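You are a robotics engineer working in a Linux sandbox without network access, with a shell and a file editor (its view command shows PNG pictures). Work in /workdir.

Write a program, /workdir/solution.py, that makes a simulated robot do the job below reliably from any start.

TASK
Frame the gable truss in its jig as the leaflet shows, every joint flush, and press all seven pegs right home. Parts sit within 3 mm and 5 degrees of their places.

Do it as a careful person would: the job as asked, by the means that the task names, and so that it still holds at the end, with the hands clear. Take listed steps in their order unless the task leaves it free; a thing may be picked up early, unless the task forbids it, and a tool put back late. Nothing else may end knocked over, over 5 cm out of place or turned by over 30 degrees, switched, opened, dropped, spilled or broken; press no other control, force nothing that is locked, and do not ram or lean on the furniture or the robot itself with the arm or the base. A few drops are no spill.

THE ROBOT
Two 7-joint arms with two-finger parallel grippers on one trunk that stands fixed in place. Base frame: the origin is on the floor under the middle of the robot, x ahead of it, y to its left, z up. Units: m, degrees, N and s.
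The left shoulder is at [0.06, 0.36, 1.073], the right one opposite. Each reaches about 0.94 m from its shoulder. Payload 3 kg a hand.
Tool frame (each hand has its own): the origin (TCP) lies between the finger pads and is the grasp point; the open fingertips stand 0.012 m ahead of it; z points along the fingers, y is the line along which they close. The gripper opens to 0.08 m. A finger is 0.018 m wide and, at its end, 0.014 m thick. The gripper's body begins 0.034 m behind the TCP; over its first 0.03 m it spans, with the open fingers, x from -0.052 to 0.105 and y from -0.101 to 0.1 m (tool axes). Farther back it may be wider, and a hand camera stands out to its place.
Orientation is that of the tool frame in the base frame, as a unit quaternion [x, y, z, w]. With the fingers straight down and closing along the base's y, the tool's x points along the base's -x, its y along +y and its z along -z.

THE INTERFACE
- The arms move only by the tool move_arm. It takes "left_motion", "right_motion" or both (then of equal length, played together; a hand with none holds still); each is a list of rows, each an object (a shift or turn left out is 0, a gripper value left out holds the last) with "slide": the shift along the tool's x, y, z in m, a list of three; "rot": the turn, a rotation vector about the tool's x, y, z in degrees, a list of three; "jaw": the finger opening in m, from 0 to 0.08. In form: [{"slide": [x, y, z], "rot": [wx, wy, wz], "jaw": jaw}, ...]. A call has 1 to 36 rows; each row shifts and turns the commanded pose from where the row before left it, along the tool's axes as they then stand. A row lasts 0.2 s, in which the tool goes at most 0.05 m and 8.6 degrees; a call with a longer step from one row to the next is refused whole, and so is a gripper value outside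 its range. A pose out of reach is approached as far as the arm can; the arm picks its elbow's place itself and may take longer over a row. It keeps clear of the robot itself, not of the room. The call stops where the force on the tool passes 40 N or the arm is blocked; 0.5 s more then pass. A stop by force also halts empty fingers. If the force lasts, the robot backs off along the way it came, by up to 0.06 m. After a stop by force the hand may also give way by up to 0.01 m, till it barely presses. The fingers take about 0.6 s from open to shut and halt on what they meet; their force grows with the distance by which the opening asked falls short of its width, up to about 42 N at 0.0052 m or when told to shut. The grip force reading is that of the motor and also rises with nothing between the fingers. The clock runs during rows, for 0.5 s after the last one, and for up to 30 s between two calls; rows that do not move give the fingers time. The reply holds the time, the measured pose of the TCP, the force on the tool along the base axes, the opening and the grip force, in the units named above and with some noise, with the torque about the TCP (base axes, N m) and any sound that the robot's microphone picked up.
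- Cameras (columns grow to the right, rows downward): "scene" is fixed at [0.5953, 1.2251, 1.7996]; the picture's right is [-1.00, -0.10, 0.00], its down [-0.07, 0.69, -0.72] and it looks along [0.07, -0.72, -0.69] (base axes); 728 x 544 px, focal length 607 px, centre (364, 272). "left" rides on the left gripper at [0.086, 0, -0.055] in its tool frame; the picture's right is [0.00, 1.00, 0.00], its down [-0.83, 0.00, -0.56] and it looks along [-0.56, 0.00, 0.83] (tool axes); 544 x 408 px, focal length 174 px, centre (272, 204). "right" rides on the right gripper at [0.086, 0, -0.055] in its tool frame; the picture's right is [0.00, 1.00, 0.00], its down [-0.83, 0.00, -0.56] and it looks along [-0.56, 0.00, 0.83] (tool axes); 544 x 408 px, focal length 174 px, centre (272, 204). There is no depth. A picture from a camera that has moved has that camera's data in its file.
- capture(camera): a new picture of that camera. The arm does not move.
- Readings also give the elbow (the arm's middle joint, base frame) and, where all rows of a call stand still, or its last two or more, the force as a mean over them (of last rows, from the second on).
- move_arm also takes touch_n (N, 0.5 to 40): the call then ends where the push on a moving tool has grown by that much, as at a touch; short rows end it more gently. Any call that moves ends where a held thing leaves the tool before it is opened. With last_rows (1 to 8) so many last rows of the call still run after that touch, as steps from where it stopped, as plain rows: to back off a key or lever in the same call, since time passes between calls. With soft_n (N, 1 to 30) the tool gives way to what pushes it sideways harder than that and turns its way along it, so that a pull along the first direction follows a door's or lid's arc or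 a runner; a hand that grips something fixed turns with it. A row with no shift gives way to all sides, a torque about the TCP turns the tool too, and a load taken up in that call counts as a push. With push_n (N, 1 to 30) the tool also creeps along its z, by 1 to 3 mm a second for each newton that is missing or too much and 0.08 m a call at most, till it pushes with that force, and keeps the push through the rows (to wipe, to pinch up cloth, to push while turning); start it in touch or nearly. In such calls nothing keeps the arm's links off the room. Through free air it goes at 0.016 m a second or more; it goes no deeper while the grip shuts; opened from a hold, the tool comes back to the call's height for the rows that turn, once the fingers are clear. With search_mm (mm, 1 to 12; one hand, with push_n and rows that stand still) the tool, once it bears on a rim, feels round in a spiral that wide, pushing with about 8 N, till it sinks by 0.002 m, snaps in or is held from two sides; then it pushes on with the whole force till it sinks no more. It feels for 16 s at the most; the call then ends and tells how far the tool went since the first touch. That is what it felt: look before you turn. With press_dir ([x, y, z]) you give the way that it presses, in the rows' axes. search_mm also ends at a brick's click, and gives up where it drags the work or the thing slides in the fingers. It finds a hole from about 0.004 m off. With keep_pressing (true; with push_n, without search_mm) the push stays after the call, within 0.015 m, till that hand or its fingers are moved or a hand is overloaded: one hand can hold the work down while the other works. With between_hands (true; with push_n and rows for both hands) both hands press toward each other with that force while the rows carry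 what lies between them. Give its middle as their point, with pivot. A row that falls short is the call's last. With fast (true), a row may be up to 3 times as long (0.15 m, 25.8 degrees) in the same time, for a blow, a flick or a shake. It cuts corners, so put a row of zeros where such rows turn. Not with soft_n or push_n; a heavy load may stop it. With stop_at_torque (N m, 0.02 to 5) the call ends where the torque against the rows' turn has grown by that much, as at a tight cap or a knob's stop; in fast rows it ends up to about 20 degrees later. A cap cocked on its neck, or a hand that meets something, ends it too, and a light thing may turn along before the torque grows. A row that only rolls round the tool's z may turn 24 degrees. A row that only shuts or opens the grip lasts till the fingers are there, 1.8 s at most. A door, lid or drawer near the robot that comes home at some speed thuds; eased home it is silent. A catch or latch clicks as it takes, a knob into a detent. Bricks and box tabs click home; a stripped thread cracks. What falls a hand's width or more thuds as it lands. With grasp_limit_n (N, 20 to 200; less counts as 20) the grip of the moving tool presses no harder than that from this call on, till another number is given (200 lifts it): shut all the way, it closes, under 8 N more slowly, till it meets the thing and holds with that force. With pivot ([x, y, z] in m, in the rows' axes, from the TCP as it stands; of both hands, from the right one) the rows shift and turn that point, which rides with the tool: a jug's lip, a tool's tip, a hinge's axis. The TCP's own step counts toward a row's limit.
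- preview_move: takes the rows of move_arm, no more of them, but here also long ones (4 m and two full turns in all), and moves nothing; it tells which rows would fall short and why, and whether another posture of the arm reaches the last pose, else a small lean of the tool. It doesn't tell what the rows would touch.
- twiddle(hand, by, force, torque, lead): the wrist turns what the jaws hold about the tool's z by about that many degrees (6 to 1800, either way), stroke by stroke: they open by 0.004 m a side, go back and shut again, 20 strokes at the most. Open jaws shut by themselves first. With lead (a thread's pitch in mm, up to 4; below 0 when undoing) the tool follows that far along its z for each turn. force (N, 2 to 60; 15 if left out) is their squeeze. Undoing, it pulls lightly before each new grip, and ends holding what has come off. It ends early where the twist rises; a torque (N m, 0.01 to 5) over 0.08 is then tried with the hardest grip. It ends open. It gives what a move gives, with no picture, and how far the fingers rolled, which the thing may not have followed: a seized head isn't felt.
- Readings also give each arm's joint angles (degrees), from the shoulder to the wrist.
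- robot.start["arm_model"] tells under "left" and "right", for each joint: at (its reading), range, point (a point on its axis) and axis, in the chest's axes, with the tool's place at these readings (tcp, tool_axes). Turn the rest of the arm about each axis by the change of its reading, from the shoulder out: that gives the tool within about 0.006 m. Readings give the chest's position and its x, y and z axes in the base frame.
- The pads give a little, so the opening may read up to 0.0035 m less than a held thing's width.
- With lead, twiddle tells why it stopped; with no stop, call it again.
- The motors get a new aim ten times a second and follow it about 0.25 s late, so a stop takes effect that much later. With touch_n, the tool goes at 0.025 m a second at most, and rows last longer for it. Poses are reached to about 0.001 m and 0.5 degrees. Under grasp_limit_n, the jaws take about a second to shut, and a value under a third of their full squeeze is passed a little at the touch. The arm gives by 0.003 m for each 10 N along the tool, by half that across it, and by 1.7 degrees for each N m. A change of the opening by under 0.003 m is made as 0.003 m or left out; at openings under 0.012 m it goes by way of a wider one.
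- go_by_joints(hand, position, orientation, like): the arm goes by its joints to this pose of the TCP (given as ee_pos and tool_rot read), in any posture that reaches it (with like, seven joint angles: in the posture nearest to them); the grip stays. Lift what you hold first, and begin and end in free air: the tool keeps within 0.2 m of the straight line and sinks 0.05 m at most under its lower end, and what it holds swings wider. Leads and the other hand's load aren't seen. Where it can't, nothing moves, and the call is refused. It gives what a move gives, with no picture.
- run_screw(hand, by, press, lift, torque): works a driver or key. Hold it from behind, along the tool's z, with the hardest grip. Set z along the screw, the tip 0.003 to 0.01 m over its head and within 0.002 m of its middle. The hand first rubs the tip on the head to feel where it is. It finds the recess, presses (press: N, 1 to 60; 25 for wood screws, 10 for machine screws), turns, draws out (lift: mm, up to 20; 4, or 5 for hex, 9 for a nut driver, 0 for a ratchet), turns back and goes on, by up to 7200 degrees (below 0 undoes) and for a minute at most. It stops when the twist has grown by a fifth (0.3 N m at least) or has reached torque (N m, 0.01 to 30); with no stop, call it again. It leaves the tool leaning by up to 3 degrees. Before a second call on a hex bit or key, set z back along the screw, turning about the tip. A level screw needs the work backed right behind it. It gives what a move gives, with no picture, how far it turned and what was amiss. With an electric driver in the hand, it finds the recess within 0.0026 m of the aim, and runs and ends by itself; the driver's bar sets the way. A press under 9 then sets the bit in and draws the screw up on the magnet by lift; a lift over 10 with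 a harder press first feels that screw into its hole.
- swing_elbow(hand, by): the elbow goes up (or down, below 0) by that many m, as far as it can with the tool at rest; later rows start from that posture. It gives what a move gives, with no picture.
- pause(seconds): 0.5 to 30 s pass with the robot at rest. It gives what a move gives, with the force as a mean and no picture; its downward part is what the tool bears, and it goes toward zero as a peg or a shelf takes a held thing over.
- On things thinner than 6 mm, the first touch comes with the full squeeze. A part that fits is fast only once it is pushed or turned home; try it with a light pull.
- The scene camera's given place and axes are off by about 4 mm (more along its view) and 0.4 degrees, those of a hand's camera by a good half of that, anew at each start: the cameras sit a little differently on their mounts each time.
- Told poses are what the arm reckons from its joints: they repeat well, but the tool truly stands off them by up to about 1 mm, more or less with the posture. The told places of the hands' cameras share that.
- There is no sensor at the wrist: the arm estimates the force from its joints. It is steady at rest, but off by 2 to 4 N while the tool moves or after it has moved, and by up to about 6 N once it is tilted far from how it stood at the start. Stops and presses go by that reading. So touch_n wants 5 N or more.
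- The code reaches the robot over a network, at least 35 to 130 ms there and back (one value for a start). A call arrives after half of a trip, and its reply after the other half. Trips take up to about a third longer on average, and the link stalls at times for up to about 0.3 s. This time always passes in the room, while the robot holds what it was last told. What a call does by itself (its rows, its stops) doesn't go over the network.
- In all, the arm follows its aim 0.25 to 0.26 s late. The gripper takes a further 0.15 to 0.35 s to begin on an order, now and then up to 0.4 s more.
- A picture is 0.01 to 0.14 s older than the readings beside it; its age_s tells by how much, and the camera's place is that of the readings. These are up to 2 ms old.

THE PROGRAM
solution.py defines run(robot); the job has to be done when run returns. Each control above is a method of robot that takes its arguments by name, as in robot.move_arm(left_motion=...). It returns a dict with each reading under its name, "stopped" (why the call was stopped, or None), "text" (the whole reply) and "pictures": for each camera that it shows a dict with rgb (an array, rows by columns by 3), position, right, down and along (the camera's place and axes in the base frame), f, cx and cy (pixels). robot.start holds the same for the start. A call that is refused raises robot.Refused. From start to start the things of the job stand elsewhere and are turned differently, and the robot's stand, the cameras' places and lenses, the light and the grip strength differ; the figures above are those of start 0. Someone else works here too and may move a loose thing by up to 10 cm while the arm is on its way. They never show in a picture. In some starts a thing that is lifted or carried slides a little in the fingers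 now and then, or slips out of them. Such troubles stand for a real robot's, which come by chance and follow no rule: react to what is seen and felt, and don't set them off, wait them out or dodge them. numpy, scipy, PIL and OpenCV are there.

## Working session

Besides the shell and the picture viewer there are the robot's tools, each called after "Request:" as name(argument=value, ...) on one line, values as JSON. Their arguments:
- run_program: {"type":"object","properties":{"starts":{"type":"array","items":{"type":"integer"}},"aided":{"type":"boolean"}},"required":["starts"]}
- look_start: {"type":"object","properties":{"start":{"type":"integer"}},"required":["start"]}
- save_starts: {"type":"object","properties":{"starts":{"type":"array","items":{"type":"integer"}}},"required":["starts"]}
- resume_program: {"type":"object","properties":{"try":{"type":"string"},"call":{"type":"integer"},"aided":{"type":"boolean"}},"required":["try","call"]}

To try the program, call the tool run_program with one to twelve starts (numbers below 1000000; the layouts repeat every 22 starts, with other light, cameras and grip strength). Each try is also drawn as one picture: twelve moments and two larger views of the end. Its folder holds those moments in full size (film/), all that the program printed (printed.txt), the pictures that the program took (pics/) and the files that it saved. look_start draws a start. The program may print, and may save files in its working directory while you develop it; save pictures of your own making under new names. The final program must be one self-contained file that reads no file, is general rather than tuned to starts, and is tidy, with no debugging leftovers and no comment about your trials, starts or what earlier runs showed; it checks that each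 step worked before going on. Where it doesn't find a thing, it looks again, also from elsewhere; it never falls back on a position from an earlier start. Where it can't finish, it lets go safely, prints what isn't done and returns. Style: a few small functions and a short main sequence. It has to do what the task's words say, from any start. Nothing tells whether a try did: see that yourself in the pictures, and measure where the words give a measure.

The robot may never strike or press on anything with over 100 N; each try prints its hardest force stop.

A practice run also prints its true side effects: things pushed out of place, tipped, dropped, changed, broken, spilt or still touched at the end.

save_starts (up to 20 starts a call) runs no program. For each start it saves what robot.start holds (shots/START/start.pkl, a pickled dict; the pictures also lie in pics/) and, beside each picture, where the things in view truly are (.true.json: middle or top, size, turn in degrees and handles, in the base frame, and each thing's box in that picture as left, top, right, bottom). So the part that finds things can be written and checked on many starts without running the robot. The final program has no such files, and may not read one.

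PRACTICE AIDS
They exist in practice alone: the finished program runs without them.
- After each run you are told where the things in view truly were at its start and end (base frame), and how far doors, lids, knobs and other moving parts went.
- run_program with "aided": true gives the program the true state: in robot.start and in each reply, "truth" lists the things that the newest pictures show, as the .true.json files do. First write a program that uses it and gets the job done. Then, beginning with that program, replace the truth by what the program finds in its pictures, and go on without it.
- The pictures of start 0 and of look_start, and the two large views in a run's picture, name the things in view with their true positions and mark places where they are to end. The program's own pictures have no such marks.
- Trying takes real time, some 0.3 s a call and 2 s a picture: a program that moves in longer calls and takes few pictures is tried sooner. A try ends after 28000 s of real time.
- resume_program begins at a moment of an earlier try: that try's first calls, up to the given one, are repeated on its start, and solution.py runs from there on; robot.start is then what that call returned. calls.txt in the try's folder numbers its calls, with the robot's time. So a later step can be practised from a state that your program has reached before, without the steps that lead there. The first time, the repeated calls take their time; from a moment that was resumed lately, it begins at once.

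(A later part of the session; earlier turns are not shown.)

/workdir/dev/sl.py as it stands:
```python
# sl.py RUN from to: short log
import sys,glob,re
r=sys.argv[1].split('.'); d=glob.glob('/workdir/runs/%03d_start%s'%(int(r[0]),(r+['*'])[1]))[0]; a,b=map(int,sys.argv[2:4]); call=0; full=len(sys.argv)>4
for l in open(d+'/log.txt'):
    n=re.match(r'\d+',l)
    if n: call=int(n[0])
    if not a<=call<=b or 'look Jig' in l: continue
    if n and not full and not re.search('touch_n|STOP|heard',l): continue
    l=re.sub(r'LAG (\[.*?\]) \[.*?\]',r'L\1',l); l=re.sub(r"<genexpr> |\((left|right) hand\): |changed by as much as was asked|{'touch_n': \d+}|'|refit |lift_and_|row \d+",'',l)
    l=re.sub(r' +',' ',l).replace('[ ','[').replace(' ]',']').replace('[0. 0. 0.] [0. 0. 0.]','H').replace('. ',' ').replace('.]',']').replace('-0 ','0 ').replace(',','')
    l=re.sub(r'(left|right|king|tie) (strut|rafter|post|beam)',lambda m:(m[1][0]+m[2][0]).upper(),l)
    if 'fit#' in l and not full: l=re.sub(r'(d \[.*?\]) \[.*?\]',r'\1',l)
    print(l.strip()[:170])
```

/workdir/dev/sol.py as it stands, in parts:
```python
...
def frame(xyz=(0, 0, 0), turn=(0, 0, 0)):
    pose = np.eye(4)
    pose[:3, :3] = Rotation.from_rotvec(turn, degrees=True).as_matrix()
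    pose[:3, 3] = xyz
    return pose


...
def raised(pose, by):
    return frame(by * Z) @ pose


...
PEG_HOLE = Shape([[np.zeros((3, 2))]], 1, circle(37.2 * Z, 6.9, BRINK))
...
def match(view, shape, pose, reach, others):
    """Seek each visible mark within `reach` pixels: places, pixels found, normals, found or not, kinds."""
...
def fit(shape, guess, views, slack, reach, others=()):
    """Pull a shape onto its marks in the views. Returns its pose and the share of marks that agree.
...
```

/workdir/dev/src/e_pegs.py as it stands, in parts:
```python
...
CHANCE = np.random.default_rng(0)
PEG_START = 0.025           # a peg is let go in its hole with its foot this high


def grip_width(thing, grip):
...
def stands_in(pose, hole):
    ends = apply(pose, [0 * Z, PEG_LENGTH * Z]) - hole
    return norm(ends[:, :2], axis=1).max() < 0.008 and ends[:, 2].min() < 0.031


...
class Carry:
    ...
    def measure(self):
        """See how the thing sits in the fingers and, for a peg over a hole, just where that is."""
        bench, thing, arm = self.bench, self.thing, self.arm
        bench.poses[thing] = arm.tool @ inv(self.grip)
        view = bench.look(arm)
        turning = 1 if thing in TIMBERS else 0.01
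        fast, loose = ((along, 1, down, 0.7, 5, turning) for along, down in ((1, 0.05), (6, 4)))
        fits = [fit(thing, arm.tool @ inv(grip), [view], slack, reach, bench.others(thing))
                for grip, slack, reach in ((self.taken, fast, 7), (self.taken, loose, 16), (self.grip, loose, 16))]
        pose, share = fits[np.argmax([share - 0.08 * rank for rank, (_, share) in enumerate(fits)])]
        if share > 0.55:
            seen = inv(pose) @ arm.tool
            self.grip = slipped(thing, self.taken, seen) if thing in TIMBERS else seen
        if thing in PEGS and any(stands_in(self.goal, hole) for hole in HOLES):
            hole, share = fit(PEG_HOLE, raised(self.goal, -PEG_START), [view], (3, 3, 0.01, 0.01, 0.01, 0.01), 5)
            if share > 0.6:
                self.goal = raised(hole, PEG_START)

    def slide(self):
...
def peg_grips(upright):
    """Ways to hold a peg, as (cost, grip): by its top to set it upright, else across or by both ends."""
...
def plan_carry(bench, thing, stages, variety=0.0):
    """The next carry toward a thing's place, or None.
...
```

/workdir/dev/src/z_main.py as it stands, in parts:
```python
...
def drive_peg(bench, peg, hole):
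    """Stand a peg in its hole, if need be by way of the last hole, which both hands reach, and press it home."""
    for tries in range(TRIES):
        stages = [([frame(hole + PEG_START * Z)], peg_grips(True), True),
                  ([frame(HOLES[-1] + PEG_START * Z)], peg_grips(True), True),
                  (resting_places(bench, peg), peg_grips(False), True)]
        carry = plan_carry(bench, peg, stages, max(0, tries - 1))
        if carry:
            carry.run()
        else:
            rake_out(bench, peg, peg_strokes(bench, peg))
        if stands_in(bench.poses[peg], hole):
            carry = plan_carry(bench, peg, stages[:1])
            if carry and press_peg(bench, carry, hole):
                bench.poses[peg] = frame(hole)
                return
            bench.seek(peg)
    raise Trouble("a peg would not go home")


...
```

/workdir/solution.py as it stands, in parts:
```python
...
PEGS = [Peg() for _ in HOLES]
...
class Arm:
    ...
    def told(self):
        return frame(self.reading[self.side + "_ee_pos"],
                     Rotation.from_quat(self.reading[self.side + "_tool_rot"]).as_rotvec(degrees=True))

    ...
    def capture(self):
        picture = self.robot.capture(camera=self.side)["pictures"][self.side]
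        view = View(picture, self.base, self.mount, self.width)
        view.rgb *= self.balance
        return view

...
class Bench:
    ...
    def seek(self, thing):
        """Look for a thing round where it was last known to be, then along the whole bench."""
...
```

Request:
run_program(starts=[58,62], aided=false)

```text
start 58: the program ran to its end; ended at 1147 s after 554 calls; force stops 1, the hardest at 40 N; side effects: none; picture: runs/044_start58/film.png
truly, at the start (base frame, m): tie beam middle [0.486, 0.169, 0.759], turned -92.0 degrees; king post middle [0.717, 0.698, 0.759], turned 176.0 degrees; left strut middle [0.485, 0.646, 0.759], turned -96.0 degrees; right strut middle [0.538, -0.347, 0.759], turned -127.0 degrees; left rafter middle [0.804, 0.612, 0.759], turned -3.0 degrees; right rafter middle [0.789, -0.21, 0.759], turned 2.0 degrees; oak peg middle [0.711, -0.29, 0.775], turned -104.0 degrees; oak peg middle [0.752, -0.3, 0.775], turned -104.0 degrees; oak peg middle [0.794, -0.311, 0.775], turned -104.0 degrees; oak peg middle [0.836, -0.321, 0.775], turned -104.0 degrees; oak peg middle [0.7, -0.331, 0.775], turned -104.0 degrees; oak peg middle [0.742, -0.341, 0.775], turned -104.0 degrees; oak peg middle [0.784, -0.352, 0.775], turned -104.0 degrees; peg block middle [0.768, -0.326, 0.754], turned -104.0 degrees
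truly, at the end (base frame, m): tie beam middle [0.644, 0.2, 0.771], turned -90.0 degrees; king post middle [0.73, 0.2, 0.771], turned 0.0 degrees; left strut middle [0.729, 0.259, 0.771], turned -127.0 degrees; right strut middle [0.728, 0.141, 0.771], turned -53.0 degrees; left rafter middle [0.716, 0.363, 0.771], turned -53.0 degrees; right rafter middle [0.716, 0.036, 0.771], turned -127.0 degrees; oak peg middle [0.762, 0.302, 0.78], turned -24.0 degrees; oak peg middle [0.761, 0.097, 0.78], turned -21.0 degrees; oak peg middle [0.644, 0.46, 0.78], turned -36.0 degrees; oak peg middle [0.827, 0.215, 0.78], turned -39.0 degrees; oak peg middle [0.827, 0.185, 0.78], turned -56.0 degrees; peg block middle [0.768, -0.326, 0.754], turned -104.0 degrees
real s 1002

start 62: the program ran to its end; ended at 912 s after 436 calls; force stops 0; side effects: none; picture: runs/044_start62/film.png
truly, at the start (base frame, m): tie beam middle [0.489, 0.437, 0.759], turned -88.0 degrees; king post middle [0.791, 0.874, 0.759], turned -2.0 degrees; left strut middle [0.541, 0.933, 0.759], turned -107.0 degrees; right strut middle [0.499, -0.215, 0.759], turned 82.0 degrees; left rafter middle [0.815, 0.769, 0.759], turned -10.0 degrees; right rafter middle [0.725, -0.078, 0.759], turned -5.0 degrees; oak peg middle [0.592, -0.182, 0.775], turned -85.0 degrees; oak peg middle [0.635, -0.178, 0.775], turned -85.0 degrees; oak peg middle [0.678, -0.175, 0.775], turned -85.0 degrees; oak peg middle [0.72, -0.171, 0.775], turned -85.0 degrees; oak peg middle [0.596, -0.224, 0.775], turned -85.0 degrees; oak peg middle [0.639, -0.22, 0.775], turned -85.0 degrees; oak peg middle [0.681, -0.216, 0.775], turned -85.0 degrees; peg block middle [0.658, -0.197, 0.754],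 turned -85.0 degrees
truly, at the end (base frame, m): tie beam middle [0.644, 0.35, 0.771], turned -90.0 degrees; king post middle [0.731, 0.35, 0.771], turned 0.0 degrees; left strut middle [0.729, 0.409, 0.771], turned -127.0 degrees; right strut middle [0.729, 0.291, 0.771], turned -54.0 degrees; left rafter middle [0.717, 0.514, 0.771], turned -53.0 degrees; right rafter middle [0.716, 0.186, 0.771], turned -127.0 degrees; oak peg middle [0.762, 0.453, 0.78], turned -42.0 degrees; oak peg middle [0.644, 0.35, 0.78], turned -50.0 degrees; oak peg middle [0.762, 0.247, 0.78], turned -25.0 degrees; oak peg middle [0.644, 0.611, 0.78], turned -11.0 degrees; oak peg middle [0.828, 0.365, 0.78], turned -42.0 degrees; oak peg middle [0.828, 0.335, 0.78], turned -26.0 degrees
real s 799
```

```bash
cd /workdir/dev; grep -n "press_peg\|frame_truss" ../runs/044_start58/log.txt | cut -c1-140; grep -n "press_peg.*False\|frame_truss" ../runs/044_start62/log.txt | cut -c1-140; echo; for d in ../runs/0{2,3}*; do [ -f $d/log.txt ] && grep -H "press_peg.*False" $d/log.txt | cut -c1-100; done; python3 sl.py 44.58 140 235 | cut -c1-150
```

```text
420:>> frame_truss [1.3 0.  1.  0.  0.9 0.  1.6 0.  0.9 0.  0.6 0. ]
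470:323 l press_peg [  0.8 260.2  77. ] w0.0 F [0.2, -0.2, 5.4] {'touch_n': 8}   
477:330 l press_peg [  0.1 260.4 102. ] w0.0 F [0.5, -1.0, -0.2]    
478:>> press_peg (array([  0., 260.,   0.]), True)
528:365 l press_peg [118.7 102.7  77.5] w0.0 F [-0.9, -0.5, 5.7] {'touch_n': 8}   
536:373 l press_peg [118.4 102.3 103.8] w0.0 F [0.3, 0.4, -0.2]    
537:>> press_peg (array([118.1, 102.5,   0. ]), True)
587:408 l press_peg [184.5  14.7  79.8] w0.0 F [-0.8, -0.5, 6.5] {'touch_n': 8} LAG [0.4 0.2 3.8] [7.6, 62.0, 5.6, 56.6, -5.9, 61.5, -1.7]  
598:419 l press_peg [184.   14.6 102.5] w0.0 F [-0.9, -0.8, -0.2]    
599:>> press_peg (array([184.1,  14.5,   0. ]), True)
629:441 l press_peg [ 0.9  0.1 77.4] w0.0 F [0.3, -0.9, 4.7] {'touch_n': 8}   
636:448 l press_peg [ -0.9  -0.3 101.8] w0.0 F [0.0, -0.4, 0.0]    
637:>> press_peg (array([0., 0., 0.]), True)
689:485 l press_peg [183.4 -14.4  77.6] w0.0 F [-0.8, 0.2, 5.4] {'touch_n': 8}   
697:493 l press_peg [182.4 -14.  102. ] w0.0 F [-0.8, -0.9, -0.9]    
698:>> press_peg (array([184.1, -14.5,   0. ]), True)
728:515 l press_peg [ 118.  -103.1   77.6] w0.0 F [0.2, 0.1, 4.9] {'touch_n': 8}   
736:523 l press_peg [ 117.5 -102.1  101.3] w0.0 F [0.1, -1.1, -0.2]    
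737:>> press_peg (array([ 118.1, -102.5,    0. ]), True)
767:545 l press_peg [   0.1 -260.7   78.1] w0.0 F [-1.1, -0.3, 5.5] {'touch_n': 8}   
775:553 l press_peg [   0.4 -260.3  103. ] w0.0 F [-0.6, -0.9, -0.5]    
776:>> press_peg (array([   0., -260.,    0.]), True)
328:>> frame_truss [0.8 0.  0.9 0.  0.5 0.  0.4 0.  0.7 0.  0.7 0. ]

fit#70 measure LR [143] 1.00 d [0.2 -0.5 -0] at [-0.2 -0.7 50.7] [-0.52 -0.26 -0.65]
fit#71 measure LR [143] 1.00 d [1.9 -0.1 -1.5] at [1.2 -1.8 49.2] [0.17 0.26 -0.38]
fit#72 measure LR [143] 1.00 d [1.9 -0.1 -1.5] at [1.2 -1.8 49.2] [0.17 0.26 -0.38]
145 l lower [63.7 175.2 28.6] w38.1 F [-0.9 -0.6 2.7] STOP
fit#74 LR [148] 0.99 d [0.8 -0.2 -0.7] at [0.7 -1.3 -0.2] [0.06 0.18 -0.31]
fit#75 LR [148] 0.99 d [0 0 -0] at [0.7 -1.3 -0] [0 0 -0.3]
>> plan_carry (RR right [0 0 6] lean 0 y+1 [0 0 0] [0 0 0] True)
fit#77 RR [155] 0.94 d [1.8 1.1 -0.8] at [72.4 -246.7 -12.8] [-0.02 -0.42 129.34]
fit#78 RR [155] 0.95 d [-0.6 0 -0] at [73.1 -246.6 -12] [-0.01 -0.01 129.31]
157 r grasp [145.2 -411 22.3] w54.1 F [-0.6 0.5 0.7]
fit#80 measure RR [165] 0.71 d [-1 0.5 -0] at [-1.6 -0.9 50.5] [-0.13 0.57 0.7]
fit#81 measure RR [165] 1.00 d [0.6 0.1 -1.1] at [-0.4 0.2 49.4] [0.12 0.35 0.9]
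fit#82 measure RR [165] 1.00 d [0.6 0.1 -1.1] at [-0.4 0.2 49.4] [0.12 0.35 0.9]
167 r lower [71.9 -164.1 62.3] w37.7 F [0.7 -0.8 -1.2] STOP
fit#84 measure RR [169] 0.94 d [0 0.5 -0] at [-0.5 1.1 50.9] [3.49 -2.38 0.85]
fit#85 measure RR [169] 0.94 d [0.5 0.2 -0.9] at [0 1.4 50] [2.54 -1.67 0.46]
fit#86 measure RR [169] 0.94 d [0.5 0.2 0.2] at [0 1.4 50] [2.56 -1.67 0.47]
fit#88 measure RR [171] 0.98 d [0.2 0.5 -0] at [-0.5 -0.6 50.1] [0 0.14 0.86]
fit#89 measure RR [171] 1.00 d [0.9 0.1 -1.2] at [0.2 -0.4 48.8] [-1.32 1.03 0.33]
fit#90 measure RR [171] 1.00 d [0.3 0.1 -1.3] at [0.2 -0.3 48.8] [-1.31 1.02 0.33]
173 r lower [72.5 -163.2 54] w37.7 F [0.5 -1.1 1.5] STOP
fit#92 measure RR [175] 0.94 d [0 0.5 -0] at [-2.2 -1.2 49.8] [0.73 -0.44 0.83]
fit#93 measure RR [175] 0.94 d [0.8 0.1 -1.1] at [-1.5 -0.9 48.6] [-0.22 0.22 0.48]
fit#94 measure RR [175] 0.94 d [0.2 0.1 -1.2] at [-1.5 -0.9 48.6] [-0.18 0.19 0.49]
177 r lower [73.7 -162.1 54.1] w37.7 F [-0.7 -2.2 0.3] STOP
fit#96 measure RR [179] 0.98 d [0 0.4 -0] at [-0.5 -0.1 49.1] [0.83 -0.24 1.01]
fit#97 measure RR [179] 0.98 d [0.7 0.1 -1.1] at [0.2 0.2 47.9] [-0.09 0.38 0.68]
fit#98 measure RR [179] 0.98 d [0 0.1 -1.1] at [0.2 0.2 48] [-0.04 0.34 0.7]
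181 r lower [71.9 -164.5 53.6] w37.7 F [-0.8 -2.3 2.3] STOP
fit#100 measure RR [183] 1.00 d [-0.1 0.4 -0] at [-1.9 -1 50] [0.12 0.07 0.68]
fit#101 measure RR [183] 1.00 d [0.8 0.1 -1.1] at [-1.2 -0.6 48.8] [-0.53 0.5 0.48]
fit#102 measure RR [183] 1.00 d [0 0.1 -1.1] at [-1.2 -0.6 48.9] [-0.47 0.46 0.5]
185 r lower [73 -164.1 53.8] w37.7 F [-0.2 -1.3 0.1] STOP
fit#104 measure RR [187] 1.00 d [0.1 0.4 -0] at [-0.3 -1.9 49.3] [0.56 -0.29 0.8]
fit#105 measure RR [187] 1.00 d [0.9 0.1 -1.1] at [0.4 -1.6 48.2] [-0.29 0.3 0.49]
fit#106 measure RR [187] 1.00 d [0 0.1 -1.1] at [0.4 -1.6 48.2] [-0.25 0.27 0.5]
189 r lower [71.3 -163.4 51.8] w37.7 F [1.3 -0.8 -2.3] STOP
fit#108 RR [192] 1.00 d [-0.9 0.3 -2.9] at [-1.3 0.3 14.5] [2.72 -1.93 0.29]
fit#112 TB [196 198 200] 0.86 d [-0.5 0.7 0.2] at [-0.4 -0.7 0.2] [0.1 -0.14 0.18]
fit#113 TB [196 198 200] 0.86 d [0.6 0 0] at [-0.3 0 0] [0 0 0.16]
fit#114 KP [196 198 200] 0.96 d [-0.5 2 -0.8] at [0.3 1.3 -0.8] [0.22 -0.07 0.29]
fit#115 KP [196 198 200] 0.75 d [0.2 -0.2 -0] at [0.6 1.2 -0] [0 -0.01 0.03]
fit#116 LS [196 198 200] 0.98 d [0.4 1.4 -0.2] at [0.1 0.9 -0.2] [0 0.01 0.01]
fit#117 LS [196 198 200] 0.99 d [-0.1 0 -0] at [0.1 0.8 -0] [0 0 0.03]
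fit#118 RS [196 198 200] 0.99 d [-0.9 -2 -0.1] at [-1.7 -1.5 -0.1] [-0.03 -0.02 -2.47]
fit#119 RS [196 198 200] 0.98 d [0 0 -0] at [-1.7 -1.5 -0] [0 0 -2.57]
fit#120 LR [196 198 200] 0.98 d [-1.8 1.1 -0.9] at [0.5 0.8 -0.9] [0.1 -0.2 0.36]
fit#121 LR [196 198 200] 0.99 d [0.4 -0.5 -0] at [0.4 0.2 -0] [0 0 0.29]
fit#122 RR [196 198 200] 0.98 d [-0.8 -0.3 0.1] at [-1.5 -0.6 14.6] [3.02 -2.52 0.35]
>> plan_carry (RS left [0 0 0] lean 0 y+1 [0 0 0] [0 0 -0] False)
fit#124 RS [203] 0.98 d [0.4 -0.1 -0.6] at [-1.5 -1.9 -0.6] [-0.23 -0.19 -2.65]
fit#125 RS [203] 1.00 d [-0.6 0 -0] at [-1.8 -1.4 -0] [0 0 -2.79]
205 l grasp [88.9 -66 28.5] w38.8 F [0.0 0.5 2.3]
fit#127 RS [210] 0.96 d [0.8 0.3 -1.4] at [0.9 -0.2 -1.2] [-0.31 0.5 0.45]
fit#128 RS [210] 0.96 d [-0.5 0.3 -0] at [0.7 0.3 -0] [0 0 0.55]
>> plan_carry (RR right [0 0 -0] lean 0 y+1 [0 0 0] [0 0 0] True)
fit#130 RR [214] 1.00 d [0.9 -0.9 -5] at [0 0 9.7] [1.94 -1.76 -0.25]
216 r grasp [72.8 -164.1 37.4] w53.7 F [-0.2 -0.3 1.3]
fit#132 measure RR [222] 1.00 d [0.3 0.4 -0] at [-0.5 0.2 50.2] [0.76 -0.34 0.76]
fit#133 measure RR [222] 0.94 d [0.9 0.1 -0.8] at [0.1 0.5 49.4] [-0.02 0.19 0.34]
fit#134 measure RR [222] 0.94 d [0.9 0.1 -0.8] at [0.1 0.5 49.4] [-0.02 0.19 0.34]
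224 r lower [72.5 -162.6 46.2] w38.1 F [-0.5 -0.3 1.1] STOP
fit#136 measure RR [226] 1.00 d [0.2 0.4 -0] at [-0.7 0 50] [0.81 -0.25 0.72]
fit#137 measure RR [226] 1.00 d [0.9 0.1 -0.8] at [0 0.3 49.2] [0.07 0.25 0.33]
fit#138 measure RR [226] 1.00 d [0.9 0.1 -0.8] at [0 0.3 49.2] [0.07 0.25 0.33]
228 r lower [72.7 -162.7 45.7] w38.1 F [0.0 -0.6 1.0] STOP
fit#140 measure RR [230] 1.00 d [0.3 0.4 -0] at [-0.9 -0.8 49.6] [1.07 -0.57 0.61]
fit#141 measure RR [230] 1.00 d [1 0 -0.9] at [-0.2 -0.4 48.7] [0.2 0.04 0.14]
fit#142 measure RR [230] 1.00 d [1 0 -0.9] at [-0.2 -0.4 48.7] [0.2 0.04 0.14]
232 r lower [73.8 -161.7 46.1] w38.1 F [1.0 -0.4 1.8] STOP
fit#144 measure RR [234] 1.00 d [0.2 0.4 -0] at [0.5 0.6 50] [1.06 -0.62 0.58]
fit#145 measure RR [234] 0.98 d [0.9 0 -0.9] at [1.2 0.9 49.1] [0.23 -0.05 0.13]
fit#146 measure RR [234] 0.98 d [0.9 0 -0.9] at [1.2 0.9 49.1] [0.23 -0.05 0.13]
```

```bash
cd /workdir/dev; python3 sl.py 44.58 100 136 | grep -v "measure" | cut -c1-140; echo ...; python3 sl.py 44.58 235 292 | grep -v measure | cut -c1-140
python3 - <<'E'
# how often does each timber catch when lowered, in unforced logged runs
import glob,re,collections
for d in sorted(glob.glob('/workdir/runs/031_*')+glob.glob('/workdir/runs/044_*')):
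    cur=None; c=collections.OrderedDict()
    for l in open(d+'/log.txt'):
        m=re.match(r">> plan_carry \('([a-z ]+)', '(\w+)'",l)
        if m: cur=''.join(w[0] for w in m[1].split()).upper()+m[2][0]
        if re.match(r'\d+ . (lower|lift_and_lower)',l) and 'touch_n' in l and not cur.startswith('P'): c[cur]=c.get(cur,0)+1
    print(d[-11:],dict(c))
E
```

```text
108 r lower [-139.1 -298.6 16.2] w32.0 F [-1.9 -0.5 8.4] L[0.9 1.1 4.7]
fit#54 RS [111] 1.00 d [-0.9 -0.1 -0.7] at [-229.2 -233 -13] [0.11 0.34 -36.68]
fit#55 RS [111] 1.00 d [0.4 0 -0] at [-229.2 -233.4 -12] [0 0 -36.72]
>> plan_carry (RS left [0 0 0] lean 0 y+1 [0 0 0] [0 0 -0] True)
fit#57 RS [115] 1.00 d [0.3 -0.1 -0.5] at [-229.3 -233.6 -12.5] [-0.14 0.37 -36.77]
fit#58 RS [115] 1.00 d [-0.1 0.1 -0] at [-229.3 -233.5 -12] [0 0 -36.78]
117 l grasp [-139 -298.8 15.5] w47.6 F [0.2 -0.4 1.5]
126 l lower [91.1 -66.7 27.6] w32.0 F [-0.8 -0.9 9.3] L[0.9 -1.4 5]
fit#64 RS [129] 0.99 d [0.3 -0.2 -1.5] at [0.9 -1.8 -1.5] [-0.13 -0.1 0.1]
fit#65 RS [129] 0.99 d [-0.9 0.1 -0] at [0.5 -1 -0] [0 0 -0.02]
>> plan_carry (LR left [-15 0 -0] lean 0 y+1 [0 0 0] [0 0 -0] True)
fit#67 LR [133] 0.99 d [0 0.1 0.5] at [87.7 248.4 -11.9] [0.09 0.01 50.06]
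fit#68 LR [133] 1.00 d [0 0 0] at [87.8 248.4 -12] [0 0 50.06]
135 l grasp [145.2 412.9 15.9] w54.1 F [0.1 -1.2 1.3]
...
236 r lower [72.5 -164.2 43.5] w38.1 F [0.4 -1.6 -0.5] STOP
242 r lower [73.9 -163.4 46.8] w38.1 F [-0.6 -0.9 0.7] STOP
246 r lower [72 -162.9 45.4] w38.1 F [1.0 -0.6 -0.9] STOP
fit#160 RR [249] 0.92 d [-0.6 0.3 -2.8] at [-0.9 0.4 14.9] [2.75 -1.78 0.05]
fit#164 TB [252 254 256] 0.84 d [0.1 0 0.2] at [-0.4 0.1 0.2] [0.01 0.02 0.23]
fit#165 TB [252 254 256] 0.84 d [0.2 0 0] at [-0.4 0.3 0] [0 0 0.22]
fit#166 KP [252 254 256] 0.95 d [-0.8 0.2 -0.9] at [-0.3 1.4 -0.9] [0.27 -0.06 0.29]
fit#167 KP [252 254 256] 0.75 d [0.2 -0.2 -0] at [-0.1 1.2 -0] [0 -0.01 0.02]
fit#168 LS [252 254 256] 0.99 d [0 0.3 -0.2] at [-0.1 1 -0.2] [0.02 0.03 0.03]
fit#169 LS [252 254 256] 0.99 d [-0.1 0 -0] at [-0.2 1 -0] [0 0 0.1]
fit#170 RS [252 254 256] 0.99 d [-0.4 -2.3 -0] at [-1.4 -0.8 -0] [-0.03 0.01 -1.72]
fit#171 RS [252 254 256] 0.99 d [0 0 -0] at [-1.4 -0.8 -0] [0 0 -1.76]
fit#172 LR [252 254 256] 0.97 d [-1.1 0.4 -0.9] at [0.1 1.3 -0.9] [0.17 -0.22 0.33]
fit#173 LR [252 254 256] 0.99 d [0.4 -0.6 -0] at [-0.1 0.6 -0] [0 0 0.23]
fit#174 RR [252 254 256] 0.99 d [-0.5 -0.3 -0.5] at [-0.9 -0.2 14.3] [3.08 -2.44 0.16]
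>> plan_carry (RS left [0 0 6] lean 6 y+1 [0 0 0] [0 0 -0] False)
fit#176 RS [259] 0.98 d [0 0.5 0.1] at [-1 -0.6 0.1] [0.05 0 -1.53]
fit#177 RS [259] 1.00 d [0.1 0 0] at [-0.9 -0.6 0] [0 0 -1.5]
261 l grasp [89.2 -66 34.3] w47.9 F [-0.3 -0.2 1.9]
fit#179 RS [266] 1.00 d [0.6 -0.4 -1.2] at [-0.4 -1.1 -1.2] [-0.06 0.02 -0.2]
fit#180 RS [266] 0.98 d [-0.7 0 -0] at [-0.7 -0.5 -0] [0 0 -0.38]
>> plan_carry (RR left [0 0 -0] lean 0 y+1 [0 0 0] [0 0 0] True)
fit#182 RR [269] 0.99 d [1 0 0.6] at [-0.4 0.6 15] [3.16 -2.48 0]
271 l grasp [71.7 -163.3 43] w54.4 F [-0.1 -0.6 2.0]
279 l lower [72.1 -164.1 27.6] w38.1 F [-1.9 1.8 7.7] L[0 -0.2 4.5]
fit#188 RR [282] 1.00 d [0.1 -0.2 0.2] at [0.3 -0.2 -0.3] [-0.04 -0.01 -0.04]
fit#189 RR [282] 1.00 d [-0.2 0 -0] at [0.1 -0.3 -0] [0 0 -0.05]
fit#193 TB [284 286 288] 0.85 d [-0.6 -0.1 0.5] at [-0.3 -0.3 0.5] [0.12 -0.33 0.2]
fit#194 TB [284 286 288] 0.85 d [0.4 0 0] at [-0.3 0 0] [0 0 0.17]
fit#195 KP [284 286 288] 0.96 d [0.6 -0.7 -0.6] at [0.6 0.5 -0.6] [0.12 -0.08 0.13]
fit#196 KP [284 286 288] 0.73 d [0.1 0.2 -0] at [0.7 0.7 -0] [0 0 -0.02]
fit#197 LS [284 286 288] 0.99 d [-0.1 0 0.1] at [-0.3 0.9 0.1] [-0.03 -0.05 0.03]
fit#198 LS [284 286 288] 0.99 d [0 0 0] at [-0.2 0.9 0] [0 0 0]
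fit#199 RS [284 286 288] 0.99 d [-0.8 0.2 -0] at [-1.1 0.3 -0] [-0.02 0.08 -0.41]
fit#200 RS [284 286 288] 0.98 d [0 0 0] at [-1.1 0.2 0] [0 0 -0.46]
fit#201 LR [284 286 288] 0.98 d [-0.5 0.3 -0.9] at [-0.1 1.2 -0.9] [0.03 -0.18 0.18]
fit#202 LR [284 286 288] 1.00 d [0.5 -0.5 -0] at [-0.2 0.5 -0] [0 0 0.13]
fit#203 RR [284 286 288] 1.00 d [-0.5 0 -0.4] at [-0.2 -0.7 -0.4] [-0.08 0.01 0.02]
fit#204 RR [284 286 288] 1.00 d [0.2 0.3 -0] at [-0.3 -0.4 -0] [0 0 0.07]
>> frame_truss [1.3 0 1 0 0.9 0 1.6 0 0.9 0 0.6 0]
>> plan_carry (peg right [0 0 0] lean 0 y+1 [0 -260 25] [0 0 30] True)
fit#206 peg [292] 0.88 d [-1.3 -0.2 -0.1] at [55.3 -530.8 -5.4] [-0.22 0.05 8.3]
031_start40 {'TBl': 1, 'LSl': 2, 'KPl': 1, 'RSl': 2, 'LRl': 1, 'RRl': 1}
031_start41 {'TBr': 1, 'KPl': 1, 'LSl': 1, 'RSl': 1, 'LRl': 1, 'RRr': 1}
031_start42 {'TBl': 1, 'KPl': 1, 'LSl': 1, 'RSl': 1, 'LRl': 1, 'RRr': 1, 'RRl': 1}
031_start43 {'TBl': 1, 'KPl': 1, 'LSl': 1, 'RSl': 1, 'LRl': 1, 'RRr': 1}
031_start44 {'KPl': 1, 'LSl': 1, 'RSr': 1, 'RSl': 1, 'LRl': 1, 'RRr': 1}
031_start45 {'TBl': 1, 'KPl': 1, 'LSl': 1, 'RSl': 1, 'LRl': 4, 'RRr': 1}
031_start46 {'TBl': 1, 'KPl': 1, 'LSl': 1, 'RSr': 1, 'RSl': 1, 'LRl': 1, 'RRr': 1}
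031_start47 {'TBl': 2, 'LRl': 1}
031_start48 {'TBl': 1, 'KPl': 1, 'LSl': 1, 'RSr': 1, 'RSl': 1, 'LRl': 1, 'RRr': 1}
031_start49 {'TBl': 1, 'KPl': 1, 'LSl': 1, 'RSl': 1, 'LRl': 1, 'RRr': 2, 'RRl': 12}
031_start50 {'TBl': 4, 'KPl': 1, 'LSl': 1, 'RSr': 1, 'RSl': 1, 'LRl': 1, 'RRr': 1}
031_start59 {'TBl': 1, 'KPl': 1, 'LSl': 1, 'RSr': 1, 'RSl': 1, 'LRl': 1, 'RRr': 1}
044_start58 {'TBl': 1, 'KPl': 1, 'LSl': 1, 'RSr': 1, 'RSl': 1, 'LRl': 1, 'RRr': 12, 'RRl': 1}
044_start62 {'TBl': 1, 'LSl': 2, 'KPl': 1, 'RSl': 2, 'LRl': 1, 'RRl': 1}
```

```bash
cd /workdir; python3 - <<'E'
import glob,os
for s,ns in ((62,(425,465,488,527)),(58,(461,500))):
    d='/workdir/runs/037_start%d'%s
    calls=[l.split() for l in open(d+'/calls.txt')]
    caps=[c for c in calls if c[3]=='capture']
    pics=[os.path.basename(f) for f in sorted(glob.glob(d+'/pics/*.png'))]
    print(s,len(caps),len(pics),pics[:4])
    pics=pics[len(pics)-len(caps):]
    for p,c in zip(pics,caps):
        if int(p[:3]) in ns: print(p,c)
    a,b=[int(c[0]) for p,c in zip(pics,caps) if int(p[:3]) in ns[:2]]
    print(' '.join('%s:%.1f'%(calls[i][0],float(calls[i][1])-float(calls[i-1][1])) for i in range(a,b)))
E
```

```text
62 99 102 ['000_left.png', '000_right.png', '000_scene.png', '005_right.png']
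425_left.png ['382', '791.5', 's', 'capture']
465_left.png ['420', '849.8', 's', 'capture']
488_left.png ['442', '906.7', 's', 'capture']
527_left.png ['480', '963.2', 's', 'capture']
383:3.9 384:2.8 385:1.2 386:1.2 387:1.2 388:1.1 389:1.2 390:1.2 391:1.2 392:1.1 393:1.2 394:1.5 395:1.0 396:2.9 397:1.1 398:1.2 399:1.2 400:1.1 401:1.2 402:1.2 403:1.1 404:1.2 405:1.2 406:1.5 407:1.0 408:2.9 409:1.1 410:1.2 411:1.2 412:1.1 413:1.2 414:1.2 415:1.1 416:1.2 417:1.2 418:1.4 419:7.7 420:0.1
58 92 95 ['000_left.png', '000_right.png', '000_scene.png', '005_right.png']
461_left.png ['412', '862.0', 's', 'capture']
500_left.png ['450', '920.7', 's', 'capture']
413:2.0 414:2.9 415:1.3 416:1.2 417:1.2 418:1.3 419:1.2 420:1.2 421:1.2 422:1.3 423:1.2 424:1.6 425:1.0 426:2.9 427:1.2 428:1.2 429:1.3 430:1.2 431:1.2 432:1.2 433:1.2 434:1.3 435:1.2 436:1.6 437:1.0 438:3.0 439:1.2 440:1.2 441:1.3 442:1.2 443:1.2 444:1.2 445:1.3 446:1.2 447:1.2 448:1.6 449:7.9 450:0.1
```

```bash
cd /workdir && cat > dev/probe.py <<'E'
import numpy as np
from scipy.spatial.transform import Rotation as R
def show(robot):
    t = robot.capture(camera="scene")["truth"]; t2 = robot.capture(camera="left")["truth"]
    items=[]
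    def walk(o):
        if isinstance(o, dict):
            if "centre" in o: items.append(o)
            else:
                for v in o.values(): walk(v)
        elif isinstance(o,(list,tuple)):
            for v in o: walk(v)
    walk([t,t2]); seen=set()
    for it in items:
        k=(it['name'],tuple(it['centre']))
        if k not in seen and (it['name'] in ('king post','right rafter','left rafter','right strut') or it['name']=='oak peg' and it['centre'][0]>0.81):
            seen.add(k); print('  ',it['name'],it['centre'],it['yaw'],it['tilt'])
def line(tag,r): print(tag,r['left_ee_pos'],r['left_wrist_force'],r.get('stopped'),'snap' in r.get('text',''))
def run(robot):
    r=robot.start; line('start',r); print(R.from_quat(r['left_tool_rot']).as_matrix()[:,2].round(2)); show(robot)
    M=R.from_quat(r['left_tool_rot']).as_matrix()
    for d in ((0,2,0),(2,-2,0),(-2,-2,0),(-2,2,0),(2,0,0),(0,0,-2),(0,0,-2)):
        r=robot.move_arm(left_motion=[{'slide':(M.T@np.array(d)/2000).tolist()}]*2+[{}]); line(d,r)
    show(robot)
E
cp dev/probe.py solution.py
```

```text
(no output)
```

Request:
resume_program(try="037_start62", call=417, aided=true)

```text
start 62: the program ran to its end; ended at 849 s after 11 calls; force stops 2, the hardest at 42 N; side effects: truss peg7 is still touched; picture: runs/045_start62/film.png
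truly, at the start (base frame, m): tie beam middle [0.489, 0.437, 0.759], turned -88.0 degrees; king post middle [0.791, 0.874, 0.759], turned -2.0 degrees; left strut middle [0.541, 0.933, 0.759], turned -107.0 degrees; right strut middle [0.499, -0.215, 0.759], turned 82.0 degrees; left rafter middle [0.815, 0.769, 0.759], turned -10.0 degrees; right rafter middle [0.725, -0.078, 0.759], turned -5.0 degrees; oak peg middle [0.592, -0.182, 0.775], turned -85.0 degrees; oak peg middle [0.635, -0.178, 0.775], turned -85.0 degrees; oak peg middle [0.678, -0.175, 0.775], turned -85.0 degrees; oak peg middle [0.72, -0.171, 0.775], turned -85.0 degrees; oak peg middle [0.596, -0.224, 0.775], turned -85.0 degrees; oak peg middle [0.639, -0.22, 0.775], turned -85.0 degrees; oak peg middle [0.681, -0.216, 0.775], turned -85.0 degrees; peg block middle [0.658, -0.197, 0.754], turned -85.0 degrees
truly, at the end (base frame, m): tie beam middle [0.644, 0.35, 0.771], turned -90.0 degrees; king post middle [0.731, 0.35, 0.771], turned 0.0 degrees; left strut middle [0.729, 0.409, 0.771], turned -127.0 degrees; right strut middle [0.729, 0.291, 0.771], turned -54.0 degrees; left rafter middle [0.717, 0.514, 0.771], turned -53.0 degrees; right rafter middle [0.716, 0.186, 0.771], turned -127.0 degrees; oak peg middle [0.762, 0.453, 0.78], turned -41.0 degrees; oak peg middle [0.644, 0.35, 0.78], turned -38.0 degrees; oak peg middle [0.678, -0.175, 0.775], turned -85.0 degrees; oak peg middle [0.72, -0.171, 0.775], turned -85.0 degrees; oak peg middle [0.644, 0.61, 0.78], turned -12.0 degrees; oak peg middle [0.828, 0.365, 0.78], turned -44.0 degrees; oak peg middle [0.828, 0.335, 0.798], turned 18.0 degrees; truss leaflet middle [1.067, 0.387, 0.873], turned -79.0 degrees
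start [0.8308, 0.3358, 0.8379] [-3.0, -0.3, 35.9] None False
[ 0.02 -0.   -1.  ]
   king post [0.731, 0.35, 0.771] 0.0 0
   right strut [0.728, 0.291, 0.771] -54.0 0
   left rafter [0.717, 0.514, 0.771] -53.0 0
   right rafter [0.716, 0.185, 0.771] -127.0 0
   oak peg [0.828, 0.365, 0.78] -44.0 0
   oak peg [0.828, 0.335, 0.798] 18.0 4
(0, 2, 0) [0.8303, 0.3364, 0.8378] [-4.0, -1.3, 35.6] None False
(2, -2, 0) [0.8318, 0.3355, 0.8381] [-6.3, 0.5, 36.0] None False
(-2, -2, 0) [0.8317, 0.3352, 0.8381] [-2.7, 2.3, 35.7] None False
(-2, 2, 0) [0.83, 0.3364, 0.8378] [0.1, 1.7, 34.0] None False
(2, 0, 0) [0.8305, 0.336, 0.8378] [-2.7, 1.1, 35.1] None False
(0, 0, -2) [0.8309, 0.3359, 0.8378] [-3.6, 0.8, 38.1] None False
(0, 0, -2) [0.8322, 0.3362, 0.8384] [1.1, 0.3, 4.9] stopped in row 2 (left hand): the force on the tool passed its limit at 42 N (the readings are from after the stop); the commanded pose is now the measured one False
   king post [0.731, 0.35, 0.771] 0.0 0
   right strut [0.729, 0.291, 0.771] -54.0 0
   left rafter [0.717, 0.514, 0.771] -53.0 0
   right rafter [0.716, 0.186, 0.771] -127.0 0
   oak peg [0.828, 0.365, 0.78] -44.0 0
   oak peg [0.828, 0.335, 0.798] 18.0 5
```

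```bash
cd /workdir && sed -i 's/for d in ((0,2,0).*/for d in [(-1.5,-0.3,0)]*6+[(0,0,-1)]:/' dev/probe.py && cp dev/probe.py solution.py; cd dev; python3 sl.py 44.58 408 419 f | cut -c1-100;  python3 sl.py 44.58 485 493 f | cut -c1-100
```

```text
408 l press_peg [184.5 14.7 79.8] w0.0 F [-0.8 -0.5 6.5] L[0.4 0.2 3.8]
409 l press [184.4 14.8 75.1] w0.0 F [-0.4 -1.2 5.6]
410 l press [185 14.7 73.4] w0.0 F [-0.6 -1.5 7.7] L[0.9 0.3 3.4]
411 l press [185.5 14.4 72.9] w0.0 F [-1.0 -1.2 11.7] L[1.4 0.1 5.9]
412 l press [185.4 14.3 72.3] w0.0 F [-1.1 -1.0 14.3] L[1.3 0.1 8.3]
413 l press [185.8 14.3 71.9] w0.0 F [-2.6 -0.5 17.8] L[1.7 0.1 10.9]
414 l press [185.5 14.2 67.6] w0.0 F [-0.4 -1.2 2.7] STOP passed its limit at 40 N [heard: snap]
415 l press [185.6 14.1 67.5] w0.0 F [-1.2 -0.9 5.7] L[0.1 0 2.9]
416 l press [186.7 13.9 67.6] w0.0 F [-2.2 -0.9 10.3] L[1.2 -0.2 6]
417 l press [186.4 13.2 67.4] w0.0 F [-2.7 -1.0 14.1] L[1.1 -0.8 8.8]
418 l press [186.9 12.4 67.5] w0.0 F [-5.2 -1.6 22.5] L[1.8 -1.6 11.9]
419 l press_peg [184 14.6 102.5] w0.0 F [-0.9 -0.8 -0.2]
>> press_peg (array([184.1 14.5 0]) True)
>> plan_carry (peg right [0 0 0] lean 12 y+1 [0 0 25] [0 0 45] True)
485 l press_peg [183.4 -14.4 77.6] w0.0 F [-0.8 0.2 5.4]
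486 l press [183.1 -14 75] w0.0 F [-0.6 -0.2 5.4]
487 l press [183.4 -14.6 73.4] w0.0 F [-0.6 0.5 7.8] L[0.6 -0.4 3.5]
488 l press [183.7 -14.8 72.4] w0.0 F [-0.6 0.1 10.8] L[0.9 -0.6 5.5]
489 l press [184.3 -14.8 71.6] w0.0 F [-1.0 0.1 15.0] L[1.5 -0.6 7.7]
490 l press [184.2 -14.7 67.9] w0.0 F [-1.7 0.4 13.5] L[1.4 -0.5 7] [heard: snap]
491 l press [184.1 -14.4 67.3] w0.0 F [-2.9 0.5 17.0] L[1.4 -0.2 9.4]
492 l press [184.2 -14.5 67.3] w0.0 F [-3.2 1.0 21.4] L[1.8 -0.4 12.4]
493 l press_peg [182.4 -14 102] w0.0 F [-0.8 -0.9 -0.9]
>> press_peg (array([184.1 -14.5 0]) True)
>> plan_carry (peg right [0 0 0] lean 18 y+1 [118.1 -102.5 25] [0 0 30] True)
```

Request:
resume_program(try="037_start62", call=417, aided=true)

```text
start 62: the program ran to its end; ended at 849 s after 11 calls; force stops 0; side effects: truss peg7 is still touched; picture: runs/046_start62/film.png
truly, at the start (base frame, m): tie beam middle [0.489, 0.437, 0.759], turned -88.0 degrees; king post middle [0.791, 0.874, 0.759], turned -2.0 degrees; left strut middle [0.541, 0.933, 0.759], turned -107.0 degrees; right strut middle [0.499, -0.215, 0.759], turned 82.0 degrees; left rafter middle [0.815, 0.769, 0.759], turned -10.0 degrees; right rafter middle [0.725, -0.078, 0.759], turned -5.0 degrees; oak peg middle [0.592, -0.182, 0.775], turned -85.0 degrees; oak peg middle [0.635, -0.178, 0.775], turned -85.0 degrees; oak peg middle [0.678, -0.175, 0.775], turned -85.0 degrees; oak peg middle [0.72, -0.171, 0.775], turned -85.0 degrees; oak peg middle [0.596, -0.224, 0.775], turned -85.0 degrees; oak peg middle [0.639, -0.22, 0.775], turned -85.0 degrees; oak peg middle [0.681, -0.216, 0.775], turned -85.0 degrees; peg block middle [0.658, -0.197, 0.754], turned -85.0 degrees
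truly, at the end (base frame, m): tie beam middle [0.644, 0.35, 0.771], turned -90.0 degrees; king post middle [0.731, 0.35, 0.771], turned 0.0 degrees; left strut middle [0.729, 0.409, 0.771], turned -127.0 degrees; right strut middle [0.728, 0.291, 0.771], turned -54.0 degrees; left rafter middle [0.717, 0.514, 0.771], turned -53.0 degrees; right rafter middle [0.715, 0.185, 0.771], turned -127.0 degrees; oak peg middle [0.762, 0.453, 0.78], turned -41.0 degrees; oak peg middle [0.644, 0.35, 0.78], turned -38.0 degrees; oak peg middle [0.678, -0.175, 0.775], turned -85.0 degrees; oak peg middle [0.72, -0.171, 0.775], turned -85.0 degrees; oak peg middle [0.645, 0.61, 0.78], turned -13.0 degrees; oak peg middle [0.828, 0.365, 0.78], turned -44.0 degrees; oak peg middle [0.825, 0.335, 0.798], turned 19.0 degrees; truss leaflet middle [1.067, 0.387, 0.873], turned -79.0 degrees
start [0.8308, 0.3358, 0.8379] [-3.0, -0.3, 35.9] None False
[ 0.02 -0.   -1.  ]
   king post [0.731, 0.35, 0.771] 0.0 0
   right strut [0.728, 0.291, 0.771] -54.0 0
   left rafter [0.717, 0.514, 0.771] -53.0 0
   right rafter [0.716, 0.185, 0.771] -127.0 0
   oak peg [0.828, 0.365, 0.78] -44.0 0
   oak peg [0.828, 0.335, 0.798] 18.0 4
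(-1.5, -0.3, 0) [0.8299, 0.3362, 0.8378] [0.0, 0.6, 35.5] None False
(-1.5, -0.3, 0) [0.8293, 0.3363, 0.838] [3.2, 0.7, 35.2] None False
(-1.5, -0.3, 0) [0.8282, 0.3359, 0.8379] [3.9, 0.6, 35.7] None False
(-1.5, -0.3, 0) [0.8265, 0.3351, 0.8378] [5.0, 1.2, 35.6] None False
(-1.5, -0.3, 0) [0.8248, 0.3356, 0.8379] [6.5, 1.4, 34.5] None False
(-1.5, -0.3, 0) [0.8243, 0.3353, 0.8379] [10.3, 2.4, 33.2] None False
(0, 0, -1) [0.8243, 0.3352, 0.8379] [7.4, 2.2, 35.2] None False
   king post [0.731, 0.35, 0.771] 0.0 0
   right strut [0.728, 0.291, 0.771] -54.0 0
   left rafter [0.717, 0.514, 0.771] -53.0 0
   right rafter [0.715, 0.185, 0.771] -127.0 1
   oak peg [0.828, 0.365, 0.78] -44.0 0
   oak peg [0.825, 0.335, 0.798] 19.0 4
```

```bash
cd /workdir && python3 - <<'E'
s=open('dev/probe.py').read()
s=s[:s.index("    for d in [(")]+'''    def go(d,n=2,**k):
        r=robot.move_arm(left_motion=[{'slide':(M.T@np.array(d)/1000/n).tolist()}]*n+[{}],**k); line(np.round(d,1),r); return r
    r=go((0,0,45),6)
    p=np.array(r['left_ee_pos'])*1000
    go((828.3-p[0],335.7-p[1],0)); r=go((0,0,-30),10,touch_n=8)
    last=np.zeros(3)
    for a in np.radians(range(0,541,60)):
        q=4*np.array([np.cos(a),np.sin(a),0]); r=go(q-last); last=q
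    go(-last); go((0,0,20),4)
    show(robot)
'''
s=s.replace("r.get('stopped')","bool(r.get('stopped'))").replace("round(2)); show(robot)","round(2))")
open('dev/probe.py','w').write(s); open('solution.py','w').write(s)
E
```

```text
(no output)
```

Request:
resume_program(try="037_start62", call=417, aided=true)

```text
start 62: the program ran to its end; ended at 861 s after 17 calls; force stops 0; side effects: none; picture: runs/047_start62/film.png
truly, at the start (base frame, m): tie beam middle [0.489, 0.437, 0.759], turned -88.0 degrees; king post middle [0.791, 0.874, 0.759], turned -2.0 degrees; left strut middle [0.541, 0.933, 0.759], turned -107.0 degrees; right strut middle [0.499, -0.215, 0.759], turned 82.0 degrees; left rafter middle [0.815, 0.769, 0.759], turned -10.0 degrees; right rafter middle [0.725, -0.078, 0.759], turned -5.0 degrees; oak peg middle [0.592, -0.182, 0.775], turned -85.0 degrees; oak peg middle [0.635, -0.178, 0.775], turned -85.0 degrees; oak peg middle [0.678, -0.175, 0.775], turned -85.0 degrees; oak peg middle [0.72, -0.171, 0.775], turned -85.0 degrees; oak peg middle [0.596, -0.224, 0.775], turned -85.0 degrees; oak peg middle [0.639, -0.22, 0.775], turned -85.0 degrees; oak peg middle [0.681, -0.216, 0.775], turned -85.0 degrees; peg block middle [0.658, -0.197, 0.754], turned -85.0 degrees
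truly, at the end (base frame, m): tie beam middle [0.644, 0.35, 0.771], turned -90.0 degrees; king post middle [0.731, 0.351, 0.771], turned 0.0 degrees; left strut middle [0.729, 0.409, 0.771], turned -127.0 degrees; right strut middle [0.728, 0.291, 0.771], turned -54.0 degrees; left rafter middle [0.717, 0.514, 0.771], turned -53.0 degrees; right rafter middle [0.716, 0.186, 0.771], turned -127.0 degrees; oak peg middle [0.762, 0.453, 0.78], turned -41.0 degrees; oak peg middle [0.644, 0.35, 0.78], turned -38.0 degrees; oak peg middle [0.678, -0.175, 0.775], turned -85.0 degrees; oak peg middle [0.72, -0.171, 0.775], turned -85.0 degrees; oak peg middle [0.644, 0.61, 0.78], turned -12.0 degrees; oak peg middle [0.828, 0.365, 0.78], turned -44.0 degrees; oak peg middle [0.828, 0.335, 0.798], turned 19.0 degrees; truss leaflet middle [1.067, 0.387, 0.873], turned -79.0 degrees
start [0.8308, 0.3358, 0.8379] [-3.0, -0.3, 35.9] False False
[ 0.02 -0.   -1.  ]
[ 0  0 45] [0.8265, 0.3364, 0.8578] [2.0, 0.9, -0.9] False False
[ 1.8 -0.7  0. ] [0.8284, 0.3353, 0.8583] [2.3, 1.1, 0.7] False False
[  0   0 -30] [0.8285, 0.3351, 0.8381] [2.3, 0.6, 1.1] True False
[4. 0. 0.] [0.8311, 0.3357, 0.8381] [0.9, 0.3, 0.6] False False
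[-2.   3.5  0. ] [0.8299, 0.3387, 0.8383] [0.8, -0.1, -0.6] False False
[-4.  0.  0.] [0.8258, 0.3388, 0.8382] [1.1, 0.4, 2.0] False False
[-2.  -3.5  0. ] [0.8235, 0.336, 0.8383] [1.9, 0.8, 0.2] False False
[ 2.  -3.5  0. ] [0.8262, 0.3324, 0.8381] [0.6, 1.7, 0.0] False False
[ 4. -0.  0.] [0.8295, 0.3317, 0.8382] [0.2, 1.2, 1.2] False False
[2.  3.5 0. ] [0.8313, 0.3359, 0.8381] [0.4, 0.8, 1.7] False False
[-2.   3.5  0. ] [0.8303, 0.3391, 0.8381] [1.3, -0.1, 1.0] False False
[-4.  0.  0.] [0.826, 0.3389, 0.8384] [1.6, 1.0, 0.7] False False
[-2.  -3.5  0. ] [0.8236, 0.3359, 0.8383] [2.1, 2.8, 0.0] False False
[ 4. -0. -0.] [0.8272, 0.3359, 0.8381] [1.0, 1.1, 0.8] False False
[ 0  0 20] [0.8283, 0.3355, 0.8582] [0.3, 0.7, 0.1] False False
   king post [0.731, 0.351, 0.771] 0.0 0
   right strut [0.728, 0.291, 0.771] -54.0 0
   left rafter [0.717, 0.514, 0.771] -53.0 0
   right rafter [0.716, 0.186, 0.771] -127.0 0
   oak peg [0.828, 0.365, 0.78] -44.0 0
   oak peg [0.828, 0.335, 0.798] 19.0 4
```

```bash
cd /workdir/dev && cp -r src src_v5 && python3 - <<'E'
def rep(f,a,b):
    s=open(f).read(); assert s.count(a)==1,(f,a); open(f,'w').write(s.replace(a,b))
rep('src/e_pegs.py','''with its foot this high
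''','''with its foot this high
PEG_DEEP = 0.013            # one that catches on the lower timber is guided in this far
''')
rep('src/e_pegs.py','''            hole, share = fit(PEG_HOLE, raised(self.goal, -PEG_START), [view], (3, 3, 0.01, 0.01, 0.01, 0.01), 5)
            if share > 0.6:
                self.goal = raised(hole, PEG_START)
''','''            foot = self.goal[2, 3]
            hole, share = fit(PEG_HOLE, raised(self.goal, -foot), [view], (3, 3, 0.01, 0.01, 0.01, 0.01), 5)
            if share > 0.6:
                self.goal = raised(hole, foot)
''')
rep('src/z_main.py','''        carry = plan_carry(bench, peg, stages, max(0, tries - 1))
        if carry:
''','''        deeper, variety = [([frame(hole + PEG_DEEP * Z)], peg_grips(True), True)], max(0, tries - 1)
        caught = stands_in(bench.poses[peg], hole)
        carry = caught and plan_carry(bench, peg, deeper, variety) or plan_carry(bench, peg, stages, variety)
        if carry:
''')
E
grep -n "press_peg" ../runs/044_start62/log.txt | sed -n 13,15p | cut -c1-90
```

```text
494:374 l press_peg [185.  -14.   77.4] w0.0 F [2.5, 1.4, 4.8] {'touch_n': 8}   
502:382 l press_peg [183.6 -14.7 101.5] w0.0 F [1.0, 1.4, -0.3]    
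503:>> press_peg (array([184.1, -14.5,   0. ]), True)
```

```bash
cd /workdir/dev && grep -c PEG_DEEP src/e_pegs.py src/z_main.py && python3 mkres.py 44.62 373 && cat > ex12.py <<'E'
_mb=measure_bench
def measure_bench(bench):
    _mb(bench)
    for a in bench.arms: a.aim=a.told()
    bench.seek(PEGS[4])
E
./build.sh dbg.py res.py ex12.py && python3 -c "import ast;ast.parse(open('/workdir/solution.py').read())"
```

```text
src/e_pegs.py:1
src/z_main.py:1
/workdir/runs/044_start62 373
```

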